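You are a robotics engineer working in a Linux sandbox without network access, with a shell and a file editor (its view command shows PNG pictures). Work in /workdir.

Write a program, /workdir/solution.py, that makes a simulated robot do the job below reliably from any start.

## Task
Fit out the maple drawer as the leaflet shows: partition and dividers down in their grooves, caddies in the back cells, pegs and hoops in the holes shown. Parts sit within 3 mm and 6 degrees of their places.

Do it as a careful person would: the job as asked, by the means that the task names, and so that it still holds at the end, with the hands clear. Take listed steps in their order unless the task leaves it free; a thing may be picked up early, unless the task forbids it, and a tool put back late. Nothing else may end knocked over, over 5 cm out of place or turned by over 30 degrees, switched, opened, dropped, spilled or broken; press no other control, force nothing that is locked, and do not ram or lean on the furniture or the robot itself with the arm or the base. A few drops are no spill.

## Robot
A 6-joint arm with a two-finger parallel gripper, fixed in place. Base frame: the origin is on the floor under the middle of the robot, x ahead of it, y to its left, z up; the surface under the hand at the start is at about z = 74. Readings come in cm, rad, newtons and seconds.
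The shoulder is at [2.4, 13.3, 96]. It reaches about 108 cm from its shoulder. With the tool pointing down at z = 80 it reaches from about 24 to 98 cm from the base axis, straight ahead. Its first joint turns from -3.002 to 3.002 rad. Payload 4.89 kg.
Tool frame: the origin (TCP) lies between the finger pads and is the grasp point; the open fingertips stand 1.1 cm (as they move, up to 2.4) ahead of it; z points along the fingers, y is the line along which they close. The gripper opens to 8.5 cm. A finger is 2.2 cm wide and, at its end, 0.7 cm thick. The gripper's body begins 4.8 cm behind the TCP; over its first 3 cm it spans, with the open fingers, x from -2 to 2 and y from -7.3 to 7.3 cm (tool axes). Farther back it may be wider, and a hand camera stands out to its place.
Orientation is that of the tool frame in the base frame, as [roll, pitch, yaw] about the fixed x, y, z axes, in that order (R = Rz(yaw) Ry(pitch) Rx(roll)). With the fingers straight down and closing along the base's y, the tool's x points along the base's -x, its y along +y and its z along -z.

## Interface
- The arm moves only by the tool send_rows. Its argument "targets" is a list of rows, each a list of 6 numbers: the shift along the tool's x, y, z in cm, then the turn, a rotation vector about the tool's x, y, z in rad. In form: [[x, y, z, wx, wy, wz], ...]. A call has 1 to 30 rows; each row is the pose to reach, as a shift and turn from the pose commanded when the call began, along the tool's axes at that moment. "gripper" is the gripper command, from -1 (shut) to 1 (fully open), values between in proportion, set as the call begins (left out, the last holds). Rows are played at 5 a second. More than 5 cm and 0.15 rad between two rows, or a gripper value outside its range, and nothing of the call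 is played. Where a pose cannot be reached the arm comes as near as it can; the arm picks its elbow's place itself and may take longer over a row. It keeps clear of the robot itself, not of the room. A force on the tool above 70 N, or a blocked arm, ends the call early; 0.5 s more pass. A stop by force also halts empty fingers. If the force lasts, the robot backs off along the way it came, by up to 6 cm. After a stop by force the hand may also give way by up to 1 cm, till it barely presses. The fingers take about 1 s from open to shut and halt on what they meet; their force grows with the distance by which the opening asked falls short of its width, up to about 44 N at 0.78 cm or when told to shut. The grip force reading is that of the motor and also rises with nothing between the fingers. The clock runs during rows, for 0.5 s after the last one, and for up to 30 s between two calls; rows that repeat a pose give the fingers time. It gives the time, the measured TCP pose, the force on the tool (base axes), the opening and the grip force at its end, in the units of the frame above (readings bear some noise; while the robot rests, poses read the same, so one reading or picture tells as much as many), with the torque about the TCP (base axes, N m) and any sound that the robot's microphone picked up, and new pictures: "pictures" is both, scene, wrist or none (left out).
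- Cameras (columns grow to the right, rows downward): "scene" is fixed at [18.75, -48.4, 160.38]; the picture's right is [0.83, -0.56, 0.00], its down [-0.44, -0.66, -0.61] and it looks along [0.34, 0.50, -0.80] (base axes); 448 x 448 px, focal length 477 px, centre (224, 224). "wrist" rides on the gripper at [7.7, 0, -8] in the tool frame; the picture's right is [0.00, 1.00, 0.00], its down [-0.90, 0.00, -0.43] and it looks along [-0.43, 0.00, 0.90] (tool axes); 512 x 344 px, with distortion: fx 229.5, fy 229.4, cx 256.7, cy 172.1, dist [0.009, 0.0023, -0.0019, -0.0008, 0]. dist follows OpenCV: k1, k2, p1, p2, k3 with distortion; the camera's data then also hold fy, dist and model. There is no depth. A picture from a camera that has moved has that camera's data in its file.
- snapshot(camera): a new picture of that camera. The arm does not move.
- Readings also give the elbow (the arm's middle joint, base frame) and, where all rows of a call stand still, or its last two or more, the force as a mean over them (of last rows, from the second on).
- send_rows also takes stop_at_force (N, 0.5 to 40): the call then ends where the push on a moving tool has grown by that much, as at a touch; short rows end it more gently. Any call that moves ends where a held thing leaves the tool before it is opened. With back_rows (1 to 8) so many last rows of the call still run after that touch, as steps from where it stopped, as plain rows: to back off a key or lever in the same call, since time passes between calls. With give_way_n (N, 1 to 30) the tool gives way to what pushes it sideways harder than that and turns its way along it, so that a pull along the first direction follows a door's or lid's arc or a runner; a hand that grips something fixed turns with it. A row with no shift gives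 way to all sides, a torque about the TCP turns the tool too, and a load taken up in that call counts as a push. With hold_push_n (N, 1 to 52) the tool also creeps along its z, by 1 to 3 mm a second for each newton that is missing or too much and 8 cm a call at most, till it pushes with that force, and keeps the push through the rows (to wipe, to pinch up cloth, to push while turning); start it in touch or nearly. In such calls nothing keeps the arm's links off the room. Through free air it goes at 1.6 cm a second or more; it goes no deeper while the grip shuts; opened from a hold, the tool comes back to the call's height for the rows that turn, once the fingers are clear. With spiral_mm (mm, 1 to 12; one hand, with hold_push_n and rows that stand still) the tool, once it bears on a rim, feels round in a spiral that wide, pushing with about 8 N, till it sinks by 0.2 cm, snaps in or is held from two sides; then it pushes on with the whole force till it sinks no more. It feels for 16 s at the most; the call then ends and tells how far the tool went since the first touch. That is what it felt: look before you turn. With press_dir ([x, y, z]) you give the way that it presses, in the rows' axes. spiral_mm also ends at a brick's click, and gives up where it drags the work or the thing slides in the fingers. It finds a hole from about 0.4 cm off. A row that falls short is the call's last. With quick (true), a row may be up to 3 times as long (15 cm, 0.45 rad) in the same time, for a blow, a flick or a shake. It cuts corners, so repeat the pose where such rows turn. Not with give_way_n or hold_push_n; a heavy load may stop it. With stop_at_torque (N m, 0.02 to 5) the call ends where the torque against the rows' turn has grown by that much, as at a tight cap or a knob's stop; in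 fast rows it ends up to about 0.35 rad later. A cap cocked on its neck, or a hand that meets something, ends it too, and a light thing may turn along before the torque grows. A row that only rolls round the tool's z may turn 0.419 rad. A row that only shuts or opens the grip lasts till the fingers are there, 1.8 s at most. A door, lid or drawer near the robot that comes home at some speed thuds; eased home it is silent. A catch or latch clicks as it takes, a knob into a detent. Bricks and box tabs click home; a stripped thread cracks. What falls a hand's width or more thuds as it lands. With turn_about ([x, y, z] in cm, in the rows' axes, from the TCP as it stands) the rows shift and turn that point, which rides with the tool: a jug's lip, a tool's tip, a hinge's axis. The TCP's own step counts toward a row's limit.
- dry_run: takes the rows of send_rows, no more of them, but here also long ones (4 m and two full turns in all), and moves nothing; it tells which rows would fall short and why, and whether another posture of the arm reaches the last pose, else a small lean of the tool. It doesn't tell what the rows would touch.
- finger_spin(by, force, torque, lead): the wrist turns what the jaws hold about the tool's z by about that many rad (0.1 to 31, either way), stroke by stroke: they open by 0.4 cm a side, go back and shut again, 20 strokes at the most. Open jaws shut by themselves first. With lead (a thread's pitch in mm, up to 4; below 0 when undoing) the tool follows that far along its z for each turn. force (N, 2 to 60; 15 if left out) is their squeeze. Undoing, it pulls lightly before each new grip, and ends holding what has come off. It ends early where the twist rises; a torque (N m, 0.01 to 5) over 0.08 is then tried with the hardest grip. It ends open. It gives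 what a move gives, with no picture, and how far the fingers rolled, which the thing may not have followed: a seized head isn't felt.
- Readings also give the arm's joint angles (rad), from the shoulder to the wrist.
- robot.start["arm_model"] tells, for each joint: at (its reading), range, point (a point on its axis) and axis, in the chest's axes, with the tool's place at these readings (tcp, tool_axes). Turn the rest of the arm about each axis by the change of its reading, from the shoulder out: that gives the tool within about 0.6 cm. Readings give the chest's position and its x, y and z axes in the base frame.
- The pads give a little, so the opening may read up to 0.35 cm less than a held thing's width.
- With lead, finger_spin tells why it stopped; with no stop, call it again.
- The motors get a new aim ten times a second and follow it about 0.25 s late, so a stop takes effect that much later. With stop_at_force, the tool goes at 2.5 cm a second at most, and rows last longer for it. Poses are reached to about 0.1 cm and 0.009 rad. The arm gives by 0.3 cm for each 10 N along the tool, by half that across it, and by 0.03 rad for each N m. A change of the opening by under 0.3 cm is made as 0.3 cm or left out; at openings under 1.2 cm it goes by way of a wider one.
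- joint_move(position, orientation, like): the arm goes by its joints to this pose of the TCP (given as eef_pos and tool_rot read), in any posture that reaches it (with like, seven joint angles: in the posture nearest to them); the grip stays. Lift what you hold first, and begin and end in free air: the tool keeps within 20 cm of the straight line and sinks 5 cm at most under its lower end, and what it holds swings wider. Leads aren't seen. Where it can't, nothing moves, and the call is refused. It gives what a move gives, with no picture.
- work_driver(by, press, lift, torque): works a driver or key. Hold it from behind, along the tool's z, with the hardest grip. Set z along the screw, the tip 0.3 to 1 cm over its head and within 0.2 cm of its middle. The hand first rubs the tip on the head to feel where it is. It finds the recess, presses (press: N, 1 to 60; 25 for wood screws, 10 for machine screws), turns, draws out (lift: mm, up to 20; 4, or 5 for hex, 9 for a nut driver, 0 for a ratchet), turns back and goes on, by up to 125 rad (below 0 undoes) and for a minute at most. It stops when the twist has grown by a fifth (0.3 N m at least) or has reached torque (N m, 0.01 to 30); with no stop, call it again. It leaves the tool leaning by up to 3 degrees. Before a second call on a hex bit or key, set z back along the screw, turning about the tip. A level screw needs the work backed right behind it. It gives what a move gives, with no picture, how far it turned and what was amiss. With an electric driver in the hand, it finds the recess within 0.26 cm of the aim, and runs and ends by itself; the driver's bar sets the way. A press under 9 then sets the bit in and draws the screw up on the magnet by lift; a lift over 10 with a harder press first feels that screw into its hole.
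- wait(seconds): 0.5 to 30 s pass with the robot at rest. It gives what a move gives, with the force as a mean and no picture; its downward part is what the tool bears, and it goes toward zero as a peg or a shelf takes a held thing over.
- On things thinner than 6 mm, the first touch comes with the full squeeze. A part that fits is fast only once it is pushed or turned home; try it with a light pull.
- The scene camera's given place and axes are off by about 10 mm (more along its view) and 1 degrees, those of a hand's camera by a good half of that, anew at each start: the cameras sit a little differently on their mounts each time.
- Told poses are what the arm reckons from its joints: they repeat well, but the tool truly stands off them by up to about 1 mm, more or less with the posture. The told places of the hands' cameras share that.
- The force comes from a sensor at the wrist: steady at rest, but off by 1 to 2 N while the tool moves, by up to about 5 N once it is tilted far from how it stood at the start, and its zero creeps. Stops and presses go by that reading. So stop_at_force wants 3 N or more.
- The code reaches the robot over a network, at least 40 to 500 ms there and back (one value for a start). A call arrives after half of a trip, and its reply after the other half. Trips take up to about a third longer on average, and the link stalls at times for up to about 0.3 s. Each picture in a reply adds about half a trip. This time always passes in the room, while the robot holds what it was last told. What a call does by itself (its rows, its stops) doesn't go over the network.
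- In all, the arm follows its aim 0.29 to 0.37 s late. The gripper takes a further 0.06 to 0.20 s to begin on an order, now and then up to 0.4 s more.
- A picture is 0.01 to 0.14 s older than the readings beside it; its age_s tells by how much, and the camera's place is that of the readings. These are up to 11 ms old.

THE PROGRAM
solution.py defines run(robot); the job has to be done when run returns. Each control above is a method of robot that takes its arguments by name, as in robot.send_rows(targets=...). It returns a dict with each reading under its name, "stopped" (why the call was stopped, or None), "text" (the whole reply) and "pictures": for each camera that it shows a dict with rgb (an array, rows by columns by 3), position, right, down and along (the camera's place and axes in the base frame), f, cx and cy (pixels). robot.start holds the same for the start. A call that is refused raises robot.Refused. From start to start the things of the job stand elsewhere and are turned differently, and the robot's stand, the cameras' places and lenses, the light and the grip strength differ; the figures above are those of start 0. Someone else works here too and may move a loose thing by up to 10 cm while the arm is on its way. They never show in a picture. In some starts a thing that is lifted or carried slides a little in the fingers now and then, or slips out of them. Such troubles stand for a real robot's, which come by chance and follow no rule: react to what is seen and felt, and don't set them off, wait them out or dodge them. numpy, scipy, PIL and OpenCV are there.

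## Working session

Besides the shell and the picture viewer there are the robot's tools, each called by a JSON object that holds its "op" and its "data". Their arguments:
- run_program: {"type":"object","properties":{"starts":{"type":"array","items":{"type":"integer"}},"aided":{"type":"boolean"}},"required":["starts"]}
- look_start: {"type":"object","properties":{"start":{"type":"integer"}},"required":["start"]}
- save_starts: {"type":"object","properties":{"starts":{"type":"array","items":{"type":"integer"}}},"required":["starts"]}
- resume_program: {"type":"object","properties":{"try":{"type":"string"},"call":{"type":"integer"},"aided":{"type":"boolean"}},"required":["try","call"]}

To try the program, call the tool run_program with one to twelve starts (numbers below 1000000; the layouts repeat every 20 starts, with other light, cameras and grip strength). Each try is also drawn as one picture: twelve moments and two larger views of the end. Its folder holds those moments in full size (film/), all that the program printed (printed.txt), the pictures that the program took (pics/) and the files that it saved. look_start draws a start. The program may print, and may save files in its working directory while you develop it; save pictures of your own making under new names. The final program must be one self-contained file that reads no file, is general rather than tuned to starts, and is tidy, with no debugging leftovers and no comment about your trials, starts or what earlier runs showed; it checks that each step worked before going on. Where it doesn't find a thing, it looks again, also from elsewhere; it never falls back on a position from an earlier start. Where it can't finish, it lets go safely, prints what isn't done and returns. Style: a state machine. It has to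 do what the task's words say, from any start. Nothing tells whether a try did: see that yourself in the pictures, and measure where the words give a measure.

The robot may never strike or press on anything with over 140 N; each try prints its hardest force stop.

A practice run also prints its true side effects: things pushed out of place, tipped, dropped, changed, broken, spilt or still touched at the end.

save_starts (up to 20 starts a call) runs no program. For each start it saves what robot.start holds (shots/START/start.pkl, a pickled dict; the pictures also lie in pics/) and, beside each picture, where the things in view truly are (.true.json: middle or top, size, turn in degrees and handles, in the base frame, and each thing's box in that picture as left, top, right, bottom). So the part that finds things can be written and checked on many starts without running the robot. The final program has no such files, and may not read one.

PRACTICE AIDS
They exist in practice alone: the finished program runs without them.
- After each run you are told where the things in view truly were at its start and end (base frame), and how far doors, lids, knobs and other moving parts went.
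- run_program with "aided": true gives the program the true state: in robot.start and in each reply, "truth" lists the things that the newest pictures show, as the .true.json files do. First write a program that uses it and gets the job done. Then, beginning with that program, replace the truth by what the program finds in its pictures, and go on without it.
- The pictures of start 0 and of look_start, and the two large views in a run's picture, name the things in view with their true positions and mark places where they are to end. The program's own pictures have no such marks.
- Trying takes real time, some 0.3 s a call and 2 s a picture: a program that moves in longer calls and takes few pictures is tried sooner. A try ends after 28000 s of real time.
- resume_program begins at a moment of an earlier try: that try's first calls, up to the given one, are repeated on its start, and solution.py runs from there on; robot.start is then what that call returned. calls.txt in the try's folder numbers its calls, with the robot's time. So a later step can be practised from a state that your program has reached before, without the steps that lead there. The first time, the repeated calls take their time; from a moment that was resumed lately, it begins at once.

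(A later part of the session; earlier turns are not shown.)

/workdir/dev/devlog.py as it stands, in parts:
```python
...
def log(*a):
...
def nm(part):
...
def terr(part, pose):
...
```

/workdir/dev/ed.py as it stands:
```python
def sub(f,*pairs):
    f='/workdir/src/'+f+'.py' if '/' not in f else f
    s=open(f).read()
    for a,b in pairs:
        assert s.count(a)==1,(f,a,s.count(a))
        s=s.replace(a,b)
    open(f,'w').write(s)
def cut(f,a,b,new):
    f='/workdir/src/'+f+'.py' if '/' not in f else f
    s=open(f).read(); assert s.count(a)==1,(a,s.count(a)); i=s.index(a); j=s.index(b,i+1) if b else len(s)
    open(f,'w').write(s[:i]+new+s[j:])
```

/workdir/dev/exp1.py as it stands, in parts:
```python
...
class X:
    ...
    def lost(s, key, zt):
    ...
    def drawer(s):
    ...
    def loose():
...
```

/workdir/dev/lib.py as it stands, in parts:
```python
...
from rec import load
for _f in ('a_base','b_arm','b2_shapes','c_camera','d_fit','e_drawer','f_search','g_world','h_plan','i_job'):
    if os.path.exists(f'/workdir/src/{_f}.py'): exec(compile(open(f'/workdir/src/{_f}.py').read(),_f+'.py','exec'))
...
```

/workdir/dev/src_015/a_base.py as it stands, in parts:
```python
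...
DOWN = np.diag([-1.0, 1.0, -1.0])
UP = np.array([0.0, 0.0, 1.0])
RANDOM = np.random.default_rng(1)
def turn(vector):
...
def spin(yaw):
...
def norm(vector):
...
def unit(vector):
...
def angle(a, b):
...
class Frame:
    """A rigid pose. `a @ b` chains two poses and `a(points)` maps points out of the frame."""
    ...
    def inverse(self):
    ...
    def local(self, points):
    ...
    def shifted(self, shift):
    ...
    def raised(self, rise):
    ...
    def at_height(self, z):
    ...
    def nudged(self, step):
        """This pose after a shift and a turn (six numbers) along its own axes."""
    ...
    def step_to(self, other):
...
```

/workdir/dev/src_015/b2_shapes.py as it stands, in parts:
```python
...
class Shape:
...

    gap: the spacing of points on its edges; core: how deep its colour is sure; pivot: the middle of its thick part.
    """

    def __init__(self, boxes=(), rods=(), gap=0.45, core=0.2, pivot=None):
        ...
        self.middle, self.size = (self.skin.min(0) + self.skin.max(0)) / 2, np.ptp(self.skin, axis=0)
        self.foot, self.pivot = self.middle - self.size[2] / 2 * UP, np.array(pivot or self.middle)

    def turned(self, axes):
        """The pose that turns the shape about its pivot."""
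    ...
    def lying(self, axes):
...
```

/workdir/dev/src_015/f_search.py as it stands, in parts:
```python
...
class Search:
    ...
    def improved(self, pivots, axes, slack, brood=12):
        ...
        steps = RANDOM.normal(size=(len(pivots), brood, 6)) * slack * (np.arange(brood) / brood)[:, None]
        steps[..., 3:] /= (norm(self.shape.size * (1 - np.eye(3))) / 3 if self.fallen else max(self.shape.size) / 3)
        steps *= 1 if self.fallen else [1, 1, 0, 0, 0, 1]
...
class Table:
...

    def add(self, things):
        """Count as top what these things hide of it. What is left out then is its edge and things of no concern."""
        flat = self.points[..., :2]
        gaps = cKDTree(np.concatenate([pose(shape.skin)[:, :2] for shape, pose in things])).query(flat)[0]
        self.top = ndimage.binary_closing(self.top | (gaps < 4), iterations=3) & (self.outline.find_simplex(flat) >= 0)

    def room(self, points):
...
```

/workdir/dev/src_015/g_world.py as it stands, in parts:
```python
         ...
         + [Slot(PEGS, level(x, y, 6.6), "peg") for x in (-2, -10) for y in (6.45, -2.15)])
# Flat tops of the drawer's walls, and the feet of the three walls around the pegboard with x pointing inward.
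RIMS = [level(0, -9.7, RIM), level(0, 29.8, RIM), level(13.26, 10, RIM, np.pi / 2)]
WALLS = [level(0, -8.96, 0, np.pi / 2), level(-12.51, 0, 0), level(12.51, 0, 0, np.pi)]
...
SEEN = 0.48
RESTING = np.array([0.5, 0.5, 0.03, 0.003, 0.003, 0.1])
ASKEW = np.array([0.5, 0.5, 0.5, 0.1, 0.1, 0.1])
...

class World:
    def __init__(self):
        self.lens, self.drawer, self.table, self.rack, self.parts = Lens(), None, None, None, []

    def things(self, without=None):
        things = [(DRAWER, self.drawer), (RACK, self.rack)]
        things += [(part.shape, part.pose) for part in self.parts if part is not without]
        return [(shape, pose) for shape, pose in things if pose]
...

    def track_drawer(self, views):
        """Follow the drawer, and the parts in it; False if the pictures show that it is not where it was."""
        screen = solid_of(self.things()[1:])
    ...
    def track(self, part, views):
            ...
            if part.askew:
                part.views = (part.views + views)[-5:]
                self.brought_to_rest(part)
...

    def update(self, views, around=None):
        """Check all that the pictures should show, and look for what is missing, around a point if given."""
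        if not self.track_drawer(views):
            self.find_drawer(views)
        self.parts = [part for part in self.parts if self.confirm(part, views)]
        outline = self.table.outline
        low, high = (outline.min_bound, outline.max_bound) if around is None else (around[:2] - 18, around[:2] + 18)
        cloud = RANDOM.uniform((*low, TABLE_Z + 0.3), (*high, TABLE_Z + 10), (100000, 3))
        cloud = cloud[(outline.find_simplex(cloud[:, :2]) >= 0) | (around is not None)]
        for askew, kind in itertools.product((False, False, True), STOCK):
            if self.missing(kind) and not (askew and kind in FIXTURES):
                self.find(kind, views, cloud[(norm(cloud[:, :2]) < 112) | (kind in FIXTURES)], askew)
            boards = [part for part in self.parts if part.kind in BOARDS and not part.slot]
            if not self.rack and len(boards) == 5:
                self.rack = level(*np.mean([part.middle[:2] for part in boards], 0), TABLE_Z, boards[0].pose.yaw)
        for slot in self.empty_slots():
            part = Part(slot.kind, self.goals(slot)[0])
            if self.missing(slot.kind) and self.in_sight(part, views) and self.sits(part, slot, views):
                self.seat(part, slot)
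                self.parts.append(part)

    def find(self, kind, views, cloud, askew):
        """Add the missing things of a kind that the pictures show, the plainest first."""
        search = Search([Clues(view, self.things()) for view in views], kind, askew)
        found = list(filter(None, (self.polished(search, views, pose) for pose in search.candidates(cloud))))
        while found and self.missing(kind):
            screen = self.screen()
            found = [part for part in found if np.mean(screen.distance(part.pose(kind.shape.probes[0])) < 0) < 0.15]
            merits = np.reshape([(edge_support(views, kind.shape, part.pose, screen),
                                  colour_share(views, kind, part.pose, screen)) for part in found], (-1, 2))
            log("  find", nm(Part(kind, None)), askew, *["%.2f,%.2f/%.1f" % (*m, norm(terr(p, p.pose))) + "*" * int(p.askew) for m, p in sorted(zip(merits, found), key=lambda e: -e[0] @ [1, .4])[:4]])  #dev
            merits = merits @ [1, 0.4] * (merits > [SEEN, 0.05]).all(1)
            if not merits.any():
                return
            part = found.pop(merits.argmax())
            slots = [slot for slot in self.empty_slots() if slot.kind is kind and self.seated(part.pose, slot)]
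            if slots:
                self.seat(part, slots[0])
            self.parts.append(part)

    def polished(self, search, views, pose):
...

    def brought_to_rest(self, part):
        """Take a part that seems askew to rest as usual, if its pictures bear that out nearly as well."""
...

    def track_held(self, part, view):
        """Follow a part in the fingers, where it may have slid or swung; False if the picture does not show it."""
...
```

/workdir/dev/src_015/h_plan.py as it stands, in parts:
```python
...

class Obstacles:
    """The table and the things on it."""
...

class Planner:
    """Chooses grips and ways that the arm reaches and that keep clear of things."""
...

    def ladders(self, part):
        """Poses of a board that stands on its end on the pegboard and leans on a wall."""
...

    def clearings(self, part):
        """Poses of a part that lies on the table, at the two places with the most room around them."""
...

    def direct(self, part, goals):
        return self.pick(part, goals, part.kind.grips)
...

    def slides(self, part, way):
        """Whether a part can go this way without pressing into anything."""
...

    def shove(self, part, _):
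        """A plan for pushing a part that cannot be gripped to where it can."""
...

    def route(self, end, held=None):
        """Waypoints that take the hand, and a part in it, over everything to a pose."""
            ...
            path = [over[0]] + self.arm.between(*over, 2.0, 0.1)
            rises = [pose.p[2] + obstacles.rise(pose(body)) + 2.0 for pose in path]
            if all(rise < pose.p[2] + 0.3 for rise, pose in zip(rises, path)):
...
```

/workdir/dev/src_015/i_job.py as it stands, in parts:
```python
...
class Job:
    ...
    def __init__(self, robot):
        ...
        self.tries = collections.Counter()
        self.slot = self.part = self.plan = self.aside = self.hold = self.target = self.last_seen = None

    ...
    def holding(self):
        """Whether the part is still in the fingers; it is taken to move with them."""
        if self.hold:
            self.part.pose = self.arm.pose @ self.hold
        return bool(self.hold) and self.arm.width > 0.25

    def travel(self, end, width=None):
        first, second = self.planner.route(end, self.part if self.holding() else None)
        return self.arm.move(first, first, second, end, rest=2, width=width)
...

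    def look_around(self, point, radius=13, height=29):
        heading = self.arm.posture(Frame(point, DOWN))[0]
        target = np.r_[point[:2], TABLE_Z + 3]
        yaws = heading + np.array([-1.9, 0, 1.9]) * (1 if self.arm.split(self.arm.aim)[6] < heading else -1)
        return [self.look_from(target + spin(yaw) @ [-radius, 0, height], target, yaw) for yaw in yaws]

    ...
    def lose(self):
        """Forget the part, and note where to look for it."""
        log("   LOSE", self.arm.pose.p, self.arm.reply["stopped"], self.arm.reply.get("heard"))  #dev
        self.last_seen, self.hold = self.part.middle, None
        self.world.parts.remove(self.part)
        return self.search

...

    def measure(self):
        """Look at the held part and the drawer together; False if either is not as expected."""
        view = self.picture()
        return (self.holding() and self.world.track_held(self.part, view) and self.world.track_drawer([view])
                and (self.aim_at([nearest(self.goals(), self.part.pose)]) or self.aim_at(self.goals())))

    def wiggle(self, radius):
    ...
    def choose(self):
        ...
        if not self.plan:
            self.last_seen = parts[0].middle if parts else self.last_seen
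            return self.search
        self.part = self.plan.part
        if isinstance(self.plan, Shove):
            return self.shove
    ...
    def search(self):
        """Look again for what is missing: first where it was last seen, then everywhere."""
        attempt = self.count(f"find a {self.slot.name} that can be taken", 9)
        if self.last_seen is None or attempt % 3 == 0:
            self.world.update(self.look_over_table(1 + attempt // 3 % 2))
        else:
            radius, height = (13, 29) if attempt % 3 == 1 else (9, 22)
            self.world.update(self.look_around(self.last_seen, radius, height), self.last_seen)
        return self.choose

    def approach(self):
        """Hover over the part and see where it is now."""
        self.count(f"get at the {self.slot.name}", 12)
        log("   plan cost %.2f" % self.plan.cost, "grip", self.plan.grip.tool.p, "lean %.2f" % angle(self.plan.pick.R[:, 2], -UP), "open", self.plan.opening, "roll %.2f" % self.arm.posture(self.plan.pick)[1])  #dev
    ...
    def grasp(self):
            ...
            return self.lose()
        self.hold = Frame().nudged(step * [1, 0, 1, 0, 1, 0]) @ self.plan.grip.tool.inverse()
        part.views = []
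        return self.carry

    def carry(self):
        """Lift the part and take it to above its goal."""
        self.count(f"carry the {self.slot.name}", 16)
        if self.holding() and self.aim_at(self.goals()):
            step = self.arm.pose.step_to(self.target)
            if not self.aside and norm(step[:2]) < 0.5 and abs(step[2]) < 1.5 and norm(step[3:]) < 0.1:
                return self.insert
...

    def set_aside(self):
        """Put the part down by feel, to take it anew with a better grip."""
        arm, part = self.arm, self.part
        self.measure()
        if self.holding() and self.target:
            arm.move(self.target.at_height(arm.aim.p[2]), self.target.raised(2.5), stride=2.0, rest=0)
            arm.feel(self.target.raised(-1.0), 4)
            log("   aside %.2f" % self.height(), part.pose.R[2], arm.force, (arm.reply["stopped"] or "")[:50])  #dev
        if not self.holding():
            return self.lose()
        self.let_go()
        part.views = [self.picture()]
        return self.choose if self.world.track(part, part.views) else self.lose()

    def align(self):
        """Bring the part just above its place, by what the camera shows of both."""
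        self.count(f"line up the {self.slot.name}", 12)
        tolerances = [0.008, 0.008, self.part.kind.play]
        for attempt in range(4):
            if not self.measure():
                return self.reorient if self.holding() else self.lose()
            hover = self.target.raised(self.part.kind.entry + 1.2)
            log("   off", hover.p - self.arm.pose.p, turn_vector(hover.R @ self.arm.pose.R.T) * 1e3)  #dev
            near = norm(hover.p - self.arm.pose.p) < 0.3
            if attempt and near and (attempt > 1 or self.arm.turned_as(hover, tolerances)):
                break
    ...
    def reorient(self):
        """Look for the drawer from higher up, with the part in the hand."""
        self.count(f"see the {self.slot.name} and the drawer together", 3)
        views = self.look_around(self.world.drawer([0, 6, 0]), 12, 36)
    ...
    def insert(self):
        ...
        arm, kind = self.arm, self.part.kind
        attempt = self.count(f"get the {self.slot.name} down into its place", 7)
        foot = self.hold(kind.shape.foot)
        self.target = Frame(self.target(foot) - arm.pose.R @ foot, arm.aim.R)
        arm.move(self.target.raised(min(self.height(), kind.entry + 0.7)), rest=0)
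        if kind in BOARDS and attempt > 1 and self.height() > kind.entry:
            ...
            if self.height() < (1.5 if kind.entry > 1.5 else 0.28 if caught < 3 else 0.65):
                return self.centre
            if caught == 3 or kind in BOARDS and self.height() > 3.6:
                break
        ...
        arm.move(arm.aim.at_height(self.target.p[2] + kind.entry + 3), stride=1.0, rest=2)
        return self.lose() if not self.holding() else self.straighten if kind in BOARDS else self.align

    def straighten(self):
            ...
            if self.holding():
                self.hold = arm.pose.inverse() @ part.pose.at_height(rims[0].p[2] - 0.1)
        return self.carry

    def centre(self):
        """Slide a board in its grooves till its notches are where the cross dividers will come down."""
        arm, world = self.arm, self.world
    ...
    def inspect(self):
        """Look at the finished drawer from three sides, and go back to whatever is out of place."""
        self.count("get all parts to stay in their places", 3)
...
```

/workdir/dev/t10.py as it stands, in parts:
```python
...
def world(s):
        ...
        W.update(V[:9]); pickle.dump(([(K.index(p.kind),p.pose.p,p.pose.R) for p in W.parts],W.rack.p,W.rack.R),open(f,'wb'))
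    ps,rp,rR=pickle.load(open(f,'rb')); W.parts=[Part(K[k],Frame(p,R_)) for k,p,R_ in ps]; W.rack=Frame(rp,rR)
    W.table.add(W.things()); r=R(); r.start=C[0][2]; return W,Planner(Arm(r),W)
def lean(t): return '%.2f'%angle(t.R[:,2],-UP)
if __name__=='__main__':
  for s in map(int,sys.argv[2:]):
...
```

```bash
cd /workdir; cat > dev/e1.py <<'E'
from ed import *
h=open('/workdir/src/h_plan.py').read()
obst=h[h.index('class Obstacles:'):h.index('class Planner:')]
sub('h_plan',(obst,''))
sub('g_world',('class World:\n    def __init__(self):\n        self.lens, self.drawer, self.table, self.rack, self.parts = Lens(), None, None, None, []\n',
obst+'''class World:
    """The things found so far. lost: where one of a kind went missing; berths: the slot in the rack of each board."""

    def __init__(self):
        self.lens, self.drawer, self.table, self.rack = Lens(), None, None, None
        self.parts, self.lost, self.berths = [], {}, []
'''),
('''    def track_drawer(self, views):
        """Follow''','''    def forget(self, part):
        self.parts.remove(part)
        self.lost[part.kind] = part.middle

    def track_drawer(self, views):
        """Follow'''),
('(part.views + views)[-5:]','(part.views + views)[-6:]'),
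('''RESTING = np''','''RESTING = np'''))
cut('g_world','    def update(self, views, around=None):','    def brought_to_rest','''    def update(self, views, around=None):
        """Check all that the pictures should show, and look for what is missing, around a point if given.

        Fallen things are looked for only near where they went missing, since other things may look like them.
        """
        if not self.track_drawer(views):
            self.find_drawer(views)
        for part in [part for part in self.parts if not self.confirm(part, views)]:
            self.forget(part)
        for kind in 2 * list(STOCK):
            if self.missing(kind):
                self.find(kind, views, around, False)
            self.find_rack()
        for kind, point in list(self.lost.items()):
            if self.missing(kind) and kind not in FIXTURES:
                self.find(kind, views, point, True)
        for slot in self.empty_slots():
            part = Part(slot.kind, self.goals(slot)[0])
            if self.missing(slot.kind) and self.in_sight(part, views) and self.sits(part, slot, views):
                self.seat(part, slot)
                self.parts.append(part)

    def find_rack(self):
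        """The rack is told by the five boards that stand in it."""
        boards = [part for part in self.parts if part.kind in BOARDS and not part.slot]
        if not self.rack and len(boards) == 5:
            yaw = np.angle(np.sum([np.exp(2j * part.pose.yaw) for part in boards])) / 2
            self.rack = level(*np.mean([part.middle[:2] for part in boards], 0), TABLE_Z, yaw)
            self.berths = [(part.shape, self.rack @ level(0, 4.2 * round(self.rack.local(part.middle)[1] / 4.2), 0.8))
                           for part in boards]

    def supported(self, part):
        """Whether a part is over the table and rests on it or on other things."""
        return self.table.holds(part.middle) and abs(Obstacles(self.things()).gap(part.shape, part.pose)) < 0.9

    def find(self, kind, views, around, askew):
        """Add the missing things of a kind that the pictures show, the plainest first."""
        search = Search([Clues(view, self.things()) for view in views], kind, askew)
        cloud = self.table.cloud(around, np.inf if kind in FIXTURES else 112)
        found = list(filter(None, (self.polished(search, views, pose) for pose in search.candidates(cloud))))
        while found and self.missing(kind):
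            screen = self.screen()
            found = [part for part in found if np.mean(screen.distance(part.pose(kind.shape.probes[0])) < 0) < 0.15
                     and (kind in FIXTURES or self.supported(part))]
            merits = np.reshape([(edge_support(views, kind.shape, part.pose, screen),
                                  colour_share(views, kind, part.pose, screen)) for part in found], (-1, 2))
            log("  find", nm(Part(kind, None)), askew, *["%.2f,%.2f/%.1f" % (*m, norm(terr(p, p.pose))) + "*" * int(p.askew) for m, p in sorted(zip(merits, found), key=lambda e: -e[0] @ [1, .4])[:4]])  #dev
            likely, plain = (merits @ [1, 0.4] * (merits > least).all(1) for least in ([0.36, 0.5], [SEEN, 0.05]))
            if not plain.any():
                if askew and likely.any():
                    self.lost[kind] = found[likely.argmax()].middle
                return
            part = found.pop(plain.argmax())
            slots = [slot for slot in self.empty_slots() if slot.kind is kind and self.seated(part.pose, slot)]
            if slots:
                self.seat(part, slots[0])
            self.parts.append(part)

    def polished(self, search, views, pose):
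        """A guess as a part, fitted to the edges and turned the right way round."""
        kind, shape, screen = search.kind, search.shape, self.screen()

        def fitted(start, spread, reaches=(3, 2)):
            return fit_edges(views, shape, start, spread, reaches, screen)

        def evidence(other):
            return (edge_hits(views, shape, other, screen) - 0.4).sum() + 2 * other.R[2, 2]

        pose = fitted(pose, ASKEW if search.fallen else along(pose.R, RESTING))
        if edge_support(views, shape, pose, screen) < 0.7 * SEEN:
            return None
        pose = max((fitted(pose @ shape.turned(axes), ASKEW) for axes in HALF_TURNS), key=evidence)
        for _ in range(3 * search.fallen):
            steps = RANDOM.normal(size=(4, 6)) * np.r_[0.4, 0.4, 0.4, 0.7 / shape.radii]
            starts = [(pose @ shape.turned(turn(step[3:]))).shifted(step[:3]) for step in steps]
            pose = max([pose] + [fitted(start, 2 * ASKEW, (7, 4, 3, 2)) for start in starts], key=evidence)
        return self.brought_to_rest(Part(kind, kind.squared(pose), views))

''')
cut('g_world','    def track_held(self, part, view):',None,'''    def track_held(self, part, view, loose):
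        """Follow a part in the fingers, where it may have slid, and swung too if it is loose."""
        hold, screen = view.tool.inverse() @ part.pose, self.screen(part)

        def fitted(shift, slide, swing, slack):
            start = (view.tool.nudged([shift, 0, 0, 0, swing, 0]) @ hold).raised(-slide)
            spread = along(hold.R, [slack[0], 0.15, slack[1], part.kind.wobble, slack[2], part.kind.wobble])
            pose = fit_edges([view], part.shape, start, spread, (5, 3, 2), screen)
            crosswise = edge_hits([view], part.shape, pose, screen, 0.7)
            merit = edge_support([view], part.shape, pose, screen) + (crosswise.sum() + 0.8) / (len(crosswise) + 2)
            return merit / 2, pose

        best = firm = fitted(0, 0, 0, (0.15, 0.15, 0.03) if loose else (0.08, 0.02, 0.003))
        notes = [best]  #dev
        for margin, least, slack, *starts in SLIPS[:2 + loose]:
            other = max((fitted(*start, slack) for start in itertools.product(*starts)), key=lambda entry: entry[0])
            notes.append(other)  #dev
            if other[0] > best[0] + margin and norm(other[1](part.shape.foot) - firm[1](part.shape.foot)) > least:
                best = other
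        log("   held", nm(part), *["%s%.2f %s" % ("*" * (p is best[1]), s, ((view.tool.inverse() @ p @ hold.inverse()).step_to(Frame()) * [-1, -1, -1, -1000, -1000, -1000])[[0, 1, 2, 4]]) for s, p in notes], "err", terr(part, best[1]))  #dev
        self.notes = notes  #dev
        if best[0] > 0.3:
            part.pose = best[1]
''')
sub('b2_shapes',('''np.array(pivot or self.middle)
''','''np.array(pivot or self.middle)
        self.radii = norm(self.size * (1 - np.eye(3))) / 3
'''),('''pivot: the middle of its thick part.
''','''pivot: the middle of its thick part;
    radii: about how far it reaches from each of its axes.
'''))
sub('f_search',('(norm(self.shape.size * (1 - np.eye(3))) / 3 if self.fallen else max(self.shape.size) / 3)','self.shape.radii if self.fallen else max(self.shape.size) / 3'),
('''    def add(self, things):''','''    def holds(self, points):
        return self.outline.find_simplex(points[..., :2]) >= 0

    def cloud(self, around, reach):
        """Random points in the space just over the table and within reach; only those near a point if given."""
        low, high = self.outline.min_bound, self.outline.max_bound
        if around is not None:
            low, high = around[:2] - 20, around[:2] + 20
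        points = RANDOM.uniform((*low, TABLE_Z + 0.3), (*high, TABLE_Z + 10), (100000, 3))
        inside = self.holds(points) & (norm(points[:, :2]) < reach)
        return points[inside] if inside.any() else points

    def add(self, things):'''),
('''        flat = self.points[..., :2]
        gaps = cKDTree(np.concatenate([pose(shape.skin)[:, :2] for shape, pose in things])).query(flat)[0]
        self.top = ndimage.binary_closing(self.top | (gaps < 4), iterations=3) & (self.outline.find_simplex(flat) >= 0)
''','''        skin = np.concatenate([pose(shape.skin)[:, :2] for shape, pose in things])
        hidden = cKDTree(skin).query(self.points[..., :2])[0] < 4
        self.top = ndimage.binary_closing(self.top | hidden, iterations=3) & self.holds(self.points)
'''))
cut('h_plan','    def ladders(self, part):','    def clearings','''    def berths(self, part):
        """Poses of a board in the rack's roomiest slot that fits it: those as supplied, and those on its end."""
        shape, others = part.shape, Obstacles(self.world.things(part)[2:])
        slots = [slot for owner, slot in self.world.berths if abs(owner.size[1] - shape.size[1]) < 0.1]
        slots = sorted(slots, key=lambda slot: -others.gap(shape, slot @ shape.lying(np.eye(3))))[:1]
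        upright = [shape.lying(axes) for axes in HALF_TURNS[:2]]
        on_end = [shape.lying(QUARTER_TURNS[3] @ axes).shifted(end * X) for axes in HALF_TURNS for end in (-6.4, 6.4)]
        return [[slot @ pose for slot in slots for pose in poses if others.gap(shape, slot @ pose) > 1]
                for poses in (upright, on_end)]

''')
cut('h_plan','    def direct(self, part, goals):','    def slides(','''    def asides(self, part, goals):
        """Lists of poses to put a part down in: those from which it can be taken to a goal, then any in the open."""
        kind, clearings = part.kind, self.clearings(part)
        onward = [[pose for pose in poses if self.pick(part, goals, kind.grips, pose)]
                  for poses in (self.berths(part) if kind in BOARDS else [clearings])]
        return [[pose @ way for pose in poses for way in kind.sames] for poses in onward + [clearings] if poses]

    def detour(self, part, asides, pose=None):
        """A plan for putting a part aside, as it is or from another pose; or None."""
        for poses in asides:
            plan = self.pick(part, poses, part.kind.all_grips, pose)
            if plan:
                return plan._replace(aside=poses)
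        return None

''')
cut('h_plan','    def shove(self, part, _):','    def route(','''    def shove(self, part, asides):
        """A plan for pushing a part that cannot be gripped to where it can, or else to somewhere else; or None."""
        longest, shoves = part.pose.R[:, part.shape.size.argmax()], []
        for eighths, length in itertools.product(((0, 4), (2, 6, 1, 3, 5, 7)), (6.0, 9.5, 13.0)):
            for eighth in eighths:
                way = length * spin(np.arctan2(longest[1], longest[0]) + eighth * np.pi / 4) @ X
                if self.slides(part, way) and self.world.table.room(part.middle[None] + way)[0] > 7:
                    stroke = self.stroke(part, way)
                    shoves += [Shove(part, *stroke)] if stroke else []
                    if stroke and self.detour(part, asides, part.pose.shifted(way)):
                        return shoves[-1]
        return shoves[RANDOM.integers(len(shoves))] if shoves else None

    def plan(self, parts, goals):
        """The simplest plan for one of these parts. Those in the drawer come first, those under others last."""
        options, asides = [], functools.cache(lambda part: self.asides(part, goals))
        methods = (lambda part: self.pick(part, goals, part.kind.grips),
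                   lambda part: self.detour(part, asides(part)), lambda part: self.shove(part, asides(part)))
        for part in parts:
            outside = (np.abs(self.world.drawer.local(part.middle) - DRAWER.middle) > DRAWER.size / 2)[:2].any()
            covered, distance = not self.slides(part, 6 * UP), norm(part.middle - goals[0].p)
            options += [((outside, covered, rank, not part.askew, distance), method, part)
                        for rank, method in enumerate(methods)]
        for key, method, part in sorted(options, key=lambda option: option[0]):
            plan = method(part)
            log("   chose", ("direct", "detour", "shove")[key[2]], np.array(key), part.middle, part.pose.R[2], bool(plan), "err", terr(part, part.pose))  #dev
            if plan:
                return plan
        return None

''')
sub('h_plan',('obstacles.rise(pose(body)) + 2.0 for','obstacles.rise(pose(body)) + 2.6 for'))
sub('i_job',('self.target = self.last_seen = None','self.target = None\n        self.first_hold, self.loose = None, False'),
('''    def look_around(self, point, radius=13, height=29):
        heading = self.arm.posture(Frame(point, DOWN))[0]
        target = np.r_[point[:2], TABLE_Z + 3]
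        yaws = heading + np.array([-1.9, 0, 1.9]) * (1 if self.arm.split(self.arm.aim)[6] < heading else -1)
''','''    def look_around(self, point, radius, height, count=4):
        heading = self.arm.posture(Frame(point, DOWN))[0]
        target = np.r_[point[:2], max(point[2], TABLE_Z + 3)]
        yaws = heading + np.linspace(-2.3, 2.3, count) * (1 if self.arm.split(self.arm.aim)[6] < heading else -1)
'''),
('''        """Forget the part, and note where to look for it."""''','''        """Forget the part. One that has slipped out of the fingers did so a little way back, and has fallen."""'''),
('''        self.last_seen, self.hold = self.part.middle, None
        self.world.parts.remove(self.part)
''','''        if self.hold:
            back = (self.plan.pick.p - self.arm.pose.p) * [1, 1, 0]
            self.part.pose = self.part.pose.shifted(unit(back) * min(norm(back), 5)).at_height(TABLE_Z)
        self.hold = None
        self.world.forget(self.part)
'''),
('''        """Look at the held part and the drawer together; False if either is not as expected."""
        view = self.picture()
        return (self.holding() and self.world.track_held(self.part, view) and self.world.track_drawer([view])
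                and (self.aim_at([nearest(self.goals(), self.part.pose)]) or self.aim_at(self.goals())))
''','''        """Look at the held part and the drawer together; False if the part is gone or the drawer has moved."""
        if not self.holding():
            return False
        view = self.picture()
        self.world.track_held(self.part, view, self.loose)
        found = self.world.track_drawer([view])
        return (self.aim_at([nearest(self.goals(), self.part.pose)]) or self.aim_at(self.goals())) and found

    def plumb(self):
        """Make up for what is still wrong with the tool's turn, so that the part's lowest end comes down true."""
        shape, pose = self.part.shape, self.target @ self.hold
        foot = self.hold(shape.middle - np.abs(pose.R[2]) @ shape.size / 2 * pose.R[2])
        self.target = Frame(self.target(foot) - self.arm.pose.R @ foot, self.arm.aim.R)
'''),
('''            self.last_seen = parts[0].middle if parts else self.last_seen
''','''            self.world.lost.update({part.kind: part.middle for part in parts[:1]})
'''),
('''        if self.last_seen is None or attempt % 3 == 0:
            self.world.update(self.look_over_table(1 + attempt // 3 % 2))
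        else:
            radius, height = (13, 29) if attempt % 3 == 1 else (9, 22)
            self.world.update(self.look_around(self.last_seen, radius, height), self.last_seen)
''','''        point, misses = self.world.lost.get(self.slot.kind), self.tries["misses"]
        if point is None or misses % 3 == 2:
            self.world.update(self.look_over_table(1 + attempt % 2))
        else:
            self.world.update(self.look_around(point, *((13, 29, 4), (9, 24, 5))[misses % 3]), point)
        self.tries["misses"] += 1
'''),
('''        self.part = self.plan.part
''','''        self.part, self.tries["misses"] = self.plan.part, 0
'''),
('that can be taken", 9)','that can be taken", 12)'),
('''        self.hold = Frame().nudged(step * [1, 0, 1, 0, 1, 0]) @ self.plan.grip.tool.inverse()
        part.views = []
''','''        self.hold = self.first_hold = Frame().nudged(step * [1, 0, 1, 0, 1, 0]) @ self.plan.grip.tool.inverse()
        self.loose, part.views = arm.width > 5 if part.kind in BOARDS else part.askew, []
'''),
('''        foot = self.hold(kind.shape.foot)
        self.target = Frame(self.target(foot) - arm.pose.R @ foot, arm.aim.R)
''','''        self.plumb()
'''),
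('''                return self.centre
            if caught == 3''','''                if kind is PEGS and caught and not self.world.sits(self.part, self.slot, [self.picture()]):
                    break
                return self.centre
            if caught == 3'''),
('''        return self.lose() if not self.holding() else self.straighten if kind in BOARDS else self.align
''','''        if kind not in BOARDS:
            self.hold, self.loose = self.first_hold, not self.loose
        return self.lose() if not self.holding() else self.straighten if kind in BOARDS else self.align
'''),
('self.count(f"see the {self.slot.name} and the drawer together", 3)','self.count(f"find the drawer for the {self.slot.name}", 3)'),
('from three sides','from four sides'))
cut('i_job','    def set_aside(self):','    def align(self):','''    def set_aside(self):
        """Put the part down by feel, to take it anew with a better grip. A board has to drop into the rack's slot."""
        arm, part = self.arm, self.part
        self.measure()
        if self.holding() and self.target:
            arm.move(self.target.at_height(arm.aim.p[2]), self.target.raised(4.0), stride=2.0, rest=0)
            arm.settle(self.target.raised(2.8), 0.006)
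            self.measure()
        if not (self.holding() and self.target):
            return self.carry
        self.plumb()
        for offset in (0, 0.25, -0.25, 0.5, -0.5):
            aim = self.target.shifted(offset * (self.target @ self.hold).R[:, 1])
            arm.move(arm.aim.at_height(aim.p[2] + 2.5), aim.raised(2.5), stride=1.0)
            arm.feel(aim.raised(-1.0), 4)
            log("   aside %.2f" % self.height(), part.pose.R[2], arm.force, (arm.reply["stopped"] or "")[:50])  #dev
            if not self.holding():
                return self.lose()
            if self.height() < 0.8 or part.kind not in BOARDS:
                self.let_go()
                part.views = [self.picture()]
                return self.choose if self.world.track(part, part.views) else self.lose()
        return self.carry

''')
E
cd dev; python e1.py; cd ..; python -V; grep -n "last_seen\|ladders\|WALLS" src/*
```

```text
Python 3.13.15
src/g_world.py:119:WALLS = [level(0, -8.96, 0, np.pi / 2), level(-12.51, 0, 0), level(12.51, 0, 0, np.pi)]
```

```bash
cd /workdir/dev; python - <<'E'
from ed import *
sub('g_world',('''# Flat tops of the drawer's walls, and the feet of the three walls around the pegboard with x pointing inward.
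''','''# Flat tops of the drawer's walls.
'''),('WALLS = [level(0, -8.96, 0, np.pi / 2), level(-12.51, 0, 0), level(12.51, 0, 0, np.pi)]\n',''))
sub('h_plan',('functools.cache(lambda','functools.lru_cache(None)(lambda'))
sub('i_job',('''        if self.holding() and self.aim_at(self.goals()):
            step = self.arm.pose.step_to(self.target)
''','''        if self.holding() and (self.aim_at(self.goals()) or self.aim_aside()):
            step = self.arm.pose.step_to(self.target)
'''),
('''    def measure(self):''','''    def aim_aside(self):
        """Set a target for putting the held part down, to take it anew; False if there is none."""
        asides = self.planner.asides(self.part, self.world.goals(self.slot))
        self.aside = next((poses for poses in asides if self.aim_at(poses)), None)
        return bool(self.aside)

    def measure(self):'''),
('''part.pose.at_height(rims[0].p[2] - 0.1)
        return self.carry
''','''part.pose.at_height(rims[0].p[2] - 0.1)
        if self.holding() and self.count(f"straighten the {self.slot.name}", 9) % 3 == 0:
            self.aim_aside()
        return self.carry
'''),('down into its place", 7)','down into its place", 10)'),('line up the {self.slot.name}", 12)','line up the {self.slot.name}", 16)'),('carry the {self.slot.name}", 16)','carry the {self.slot.name}", 24)'),('get at the {self.slot.name}", 12)','get at the {self.slot.name}", 16)'))
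sub('/workdir/dev/t10.py',('W.rack=Frame(rp,rR)','W.find_rack()'))
E
cat > t15.py <<'E'
from t10 import *
def states(W,part,n):
    sh=part.shape; H=sh.size[2]; T=sh.size[1]; rk=W.rack; dl=W.drawer
    sgn=np.sign(rk.local(dl.p)[1]); R=rk@level(0,0,0,0 if sgn<0 else np.pi)   # +y away from the drawer
    y0=R.local(part.middle)[1]; O=Obstacles(W.things(part))
    wall=max(R.local(dl(DRAWER.skin))[np.abs(R.local(dl(DRAWER.skin))[:,0])<11,1])
    def put(a,ymax=None,ymin=None,z=0,dx=0,yaw=0):
        q=R@level(dx+rng.normal()*.4,0,z,yaw)@sh.lying(turn([-a,0,0])); ys=R.local(q(sh.skin))[:,1]
        return q.shifted(R.R[:,1]*(ymax-ys.max() if ymax is not None else ymin-ys.min()))
    nb=y0+4.2-.4
    if n<4:
        yield 'flat-adj',put(1.57,ymax=nb-rng.uniform(0,.8),z=2.3)
        a=rng.uniform(.6,.85); yield 'lean%.2f'%a,put(a,ymax=nb+max(0,H*np.sin(a)-4.1*np.tan(a))*.9,z=2.3)
    yield 'gap-wall',put(-.7,ymin=wall+.02)
    yield 'gap-rack',put(1.0,ymin=wall+.02)
    if n>0: yield 'flat',put(-1.57,ymin=-10+rng.uniform(-1,max(0,y0+3)),z=2.3,yaw=rng.normal()*.15)
    yield 'rim',dl@level(rng.normal()*.3,rng.uniform(17,26),RIM if n<3 else 4.6,rng.normal()*.03 if n<3 else rng.uniform(.3,1.2))@sh.lying(turn([1.57*rng.choice([-1,1]),0,0]))
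def play(W,P,part,slot):
    out=[]
    for step in range(5):
        goals=W.goals(slot); pl=P.plan([part],goals)
        if not pl: out.append('NONE'); break
        if isinstance(pl,Shove):
            w=pl.end.p-pl.start.p; w=w-1.2*unit(w); part.pose=part.pose.shifted(w); out.append('shove%s'%w[:2].round().astype(int)); continue
        aside=pl.aside; c_,e=P.place(part,pl.grip.tool.inverse(),pl.grip.width,aside or goals)
        part.pose=e@pl.grip.tool.inverse(); z=np.abs(part.pose.R[2])
        out.append('%s w%.0f x%.0f %s>%s'%(['end','flat','up'][z.argmax()] if aside else 'in',pl.grip.width,pl.grip.tool([0,0,2])[0],lean(pl.pick),lean(e)))
        if not aside: break
    return out
if __name__=='__main__':
  for s in map(int,sys.argv[2:]):
    W,P=world(s); print('==',s,W.drawer.p,'%.2f'%W.drawer.yaw)
    for n,slot in enumerate(SLOTS[:5]):
        part=min([p for p in W.parts if p.kind is slot.kind and not p.slot],key=lambda p:norm(p.middle-W.drawer.p))
        if n in (0,1,3):
            for name,pose in list(states(W,part,n)):
                part.pose=pose; t=time.time(); g=Obstacles(W.things(part)).gap(part.shape,pose)
                print(n,name,'g%.1f'%g,' | '.join(play(W,P,part,slot)),'t%.0f'%(time.time()-t),flush=True)
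        part.pose=W.goals(slot)[0]; part.slot=slot
E
(timeout 500 python t15.py 1 43 > o1.txt 2>&1 &  timeout 500 python t15.py 1 44 > o2.txt 2>&1; wait); cat o1.txt o2.txt | grep -v -i -E "warn|ret = |return _"
```

```text
== 43 [56.68 -0.76 76.22] 0.01
0 flat-adj g0.0 shove[9 0] | shove[9 0] | shove[ 7 -7] | NONE t4
0 lean0.64 g0.0 shove[13  0] | in w1 x2 0.64>0.00 t1
0 gap-wall g-0.3 NONE t1
0 gap-rack g-0.0 NONE t1
0 rim g0.0 shove[0 6] | shove[ 0 -6] | shove[  0 -13] | shove[ 9 -9] | shove[0 6] t4
1 flat-adj g0.0 shove[-6  0] | shove[13  0] | shove[9 0] | shove[9 0] | shove[6 0] t5
1 lean0.68 g0.0 shove[13  0] | in w1 x3 0.75>0.35 t1
1 gap-wall g-0.1 NONE t1
1 gap-rack g0.0 NONE t1
1 flat g0.0 shove[-6  0] | shove[9 0] | shove[-9  0] | shove[9 0] | shove[6 0] t3
1 rim g0.0 shove[0 6] | shove[9 9] | shove[ 7 -7] | shove[-9  9] | shove[0 9] t4
3 flat-adj g0.0 shove[6 0] | flat w6 x7 0.00>0.00 | flat w6 x0 0.00>0.00 | flat w6 x0 0.00>0.00 | flat w6 x0 0.00>0.00 t5
3 lean0.84 g-0.0 flat w6 x0 0.73>0.00 | flat w6 x0 0.00>0.00 | flat w6 x0 0.00>0.00 | flat w6 x0 0.00>0.00 | flat w6 x0 0.00>0.00 t2
3 gap-wall g-0.1 NONE t4
3 gap-rack g0.0 in w1 x-1 1.00>0.00 t0
3 flat g0.0 flat w6 x0 0.00>0.00 | flat w6 x0 0.00>0.00 | flat w6 x0 0.00>0.00 | flat w6 x0 0.00>0.00 | flat w6 x0 0.00>0.00 t2
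3 rim g-0.4 flat w6 x0 0.00>0.00 | flat w6 x0 0.00>0.00 | flat w6 x0 0.00>0.00 | flat w6 x0 0.00>0.00 | flat w6 x0 0.00>0.00 t2
== 44 [73.45 -5.01 76.22] 0.00
0 flat-adj g0.0 shove[9 0] | shove[9 0] | shove[13  0] | NONE t4
0 lean0.64 g0.0 shove[-13   0] | in w1 x-2 0.64>0.00 t1
0 gap-wall g-0.4 NONE t2
0 gap-rack g-0.1 NONE t1
0 rim g0.0 shove[0 6] | shove[ 0 -6] | shove[  0 -13] | shove[ 9 -9] | shove[4 4] t4
1 flat-adj g0.0 shove[-6  0] | shove[13  0] | shove[9 0] | shove[6 0] | shove[6 0] t4
1 lean0.68 g0.0 shove[13  0] | in w1 x3 0.75>0.35 t1
1 gap-wall g-0.3 NONE t1
1 gap-rack g-0.2 NONE t1
1 flat g0.0 shove[-6  0] | shove[-6  0] | shove[9 0] | shove[9 0] | shove[6 0] t2
1 rim g0.0 shove[0 6] | shove[9 9] | shove[-7  7] | shove[9 9] | shove[9 0] t6
3 flat-adj g0.0 shove[13  0] | shove[6 0] | NONE t3
3 lean0.84 g0.0 shove[9 0] | shove[13  0] | NONE t3
3 gap-wall g-0.3 NONE t2
3 gap-rack g-0.2 in w1 x-1 1.00>0.00 t0
3 flat g0.0 shove[-6  0] | shove[-6  0] | shove[6 0] | shove[9 0] | shove[0 9] t5
3 rim g-0.4 shove[6 7] | shove[-4 -5] | shove[0 6] | shove[13  1] | shove[ 5 -4] t7
```

```bash
cd /workdir; wc -l src/*; cat dev/mk.sh; cat dev/t15.py
```

```text
  105 src/a_base.py
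  210 src/b2_shapes.py
  122 src/b_arm.py
  117 src/c_camera.py
   75 src/d_fit.py
   72 src/e_drawer.py
  181 src/f_search.py
  402 src/g_world.py
  188 src/h_plan.py
  388 src/i_job.py
 1860 total
#!/bin/bash
# mk.sh dev|final [extra dev files]
cd /workdir; F="src/a_base.py src/b_arm.py src/b2_shapes.py src/c_camera.py src/d_fit.py src/e_drawer.py src/f_search.py src/g_world.py src/h_plan.py src/i_job.py"
m=$1; shift
if [ $m = dev ]; then cat $F dev/devlog.py "$@" dev/tail.py > solution.py; else cat $F | grep -v '#dev$' > solution.py; fi
python -c "compile(open('solution.py').read(),'s','exec')"; wc -l solution.py
from t10 import *
def states(W,part,n):
    sh=part.shape; H=sh.size[2]; T=sh.size[1]; rk=W.rack; dl=W.drawer
    sgn=np.sign(rk.local(dl.p)[1]); R=rk@level(0,0,0,0 if sgn<0 else np.pi)   # +y away from the drawer
    y0=R.local(part.middle)[1]; O=Obstacles(W.things(part))
    wall=max(R.local(dl(DRAWER.skin))[np.abs(R.local(dl(DRAWER.skin))[:,0])<11,1])
    def put(a,ymax=None,ymin=None,z=0,dx=0,yaw=0):
        q=R@level(dx+rng.normal()*.4,0,z,yaw)@sh.lying(turn([-a,0,0])); ys=R.local(q(sh.skin))[:,1]
        return q.shifted(R.R[:,1]*(ymax-ys.max() if ymax is not None else ymin-ys.min()))
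    nb=y0+4.2-.4
    if n<4:
        yield 'flat-adj',put(1.57,ymax=nb-rng.uniform(0,.8),z=2.3)
        a=rng.uniform(.6,.85); yield 'lean%.2f'%a,put(a,ymax=nb+max(0,H*np.sin(a)-4.1*np.tan(a))*.9,z=2.3)
    yield 'gap-wall',put(-.7,ymin=wall+.02)
    yield 'gap-rack',put(1.0,ymin=wall+.02)
    if n>0: yield 'flat',put(-1.57,ymin=-10+rng.uniform(-1,max(0,y0+3)),z=2.3,yaw=rng.normal()*.15)
    yield 'rim',dl@level(rng.normal()*.3,rng.uniform(17,26),RIM if n<3 else 4.6,rng.normal()*.03 if n<3 else rng.uniform(.3,1.2))@sh.lying(turn([1.57*rng.choice([-1,1]),0,0]))
def play(W,P,part,slot):
    out=[]
    for step in range(5):
        goals=W.goals(slot); pl=P.plan([part],goals)
        if not pl: out.append('NONE'); break
        if isinstance(pl,Shove):
            w=pl.end.p-pl.start.p; w=w-1.2*unit(w); part.pose=part.pose.shifted(w); out.append('shove%s'%w[:2].round().astype(int)); continue
        aside=pl.aside; c_,e=P.place(part,pl.grip.tool.inverse(),pl.grip.width,aside or goals)
        part.pose=e@pl.grip.tool.inverse(); z=np.abs(part.pose.R[2])
        out.append('%s w%.0f x%.0f %s>%s'%(['end','flat','up'][z.argmax()] if aside else 'in',pl.grip.width,pl.grip.tool([0,0,2])[0],lean(pl.pick),lean(e)))
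        if not aside: break
    return out
if __name__=='__main__':
  for s in map(int,sys.argv[2:]):
    W,P=world(s); print('==',s,W.drawer.p,'%.2f'%W.drawer.yaw)
    for n,slot in enumerate(SLOTS[:5]):
        part=min([p for p in W.parts if p.kind is slot.kind and not p.slot],key=lambda p:norm(p.middle-W.drawer.p))
        if n in (0,1,3):
            for name,pose in list(states(W,part,n)):
                part.pose=pose; t=time.time(); g=Obstacles(W.things(part)).gap(part.shape,pose)
                print(n,name,'g%.1f'%g,' | '.join(play(W,P,part,slot)),'t%.0f'%(time.time()-t),flush=True)
        part.pose=W.goals(slot)[0]; part.slot=slot
```

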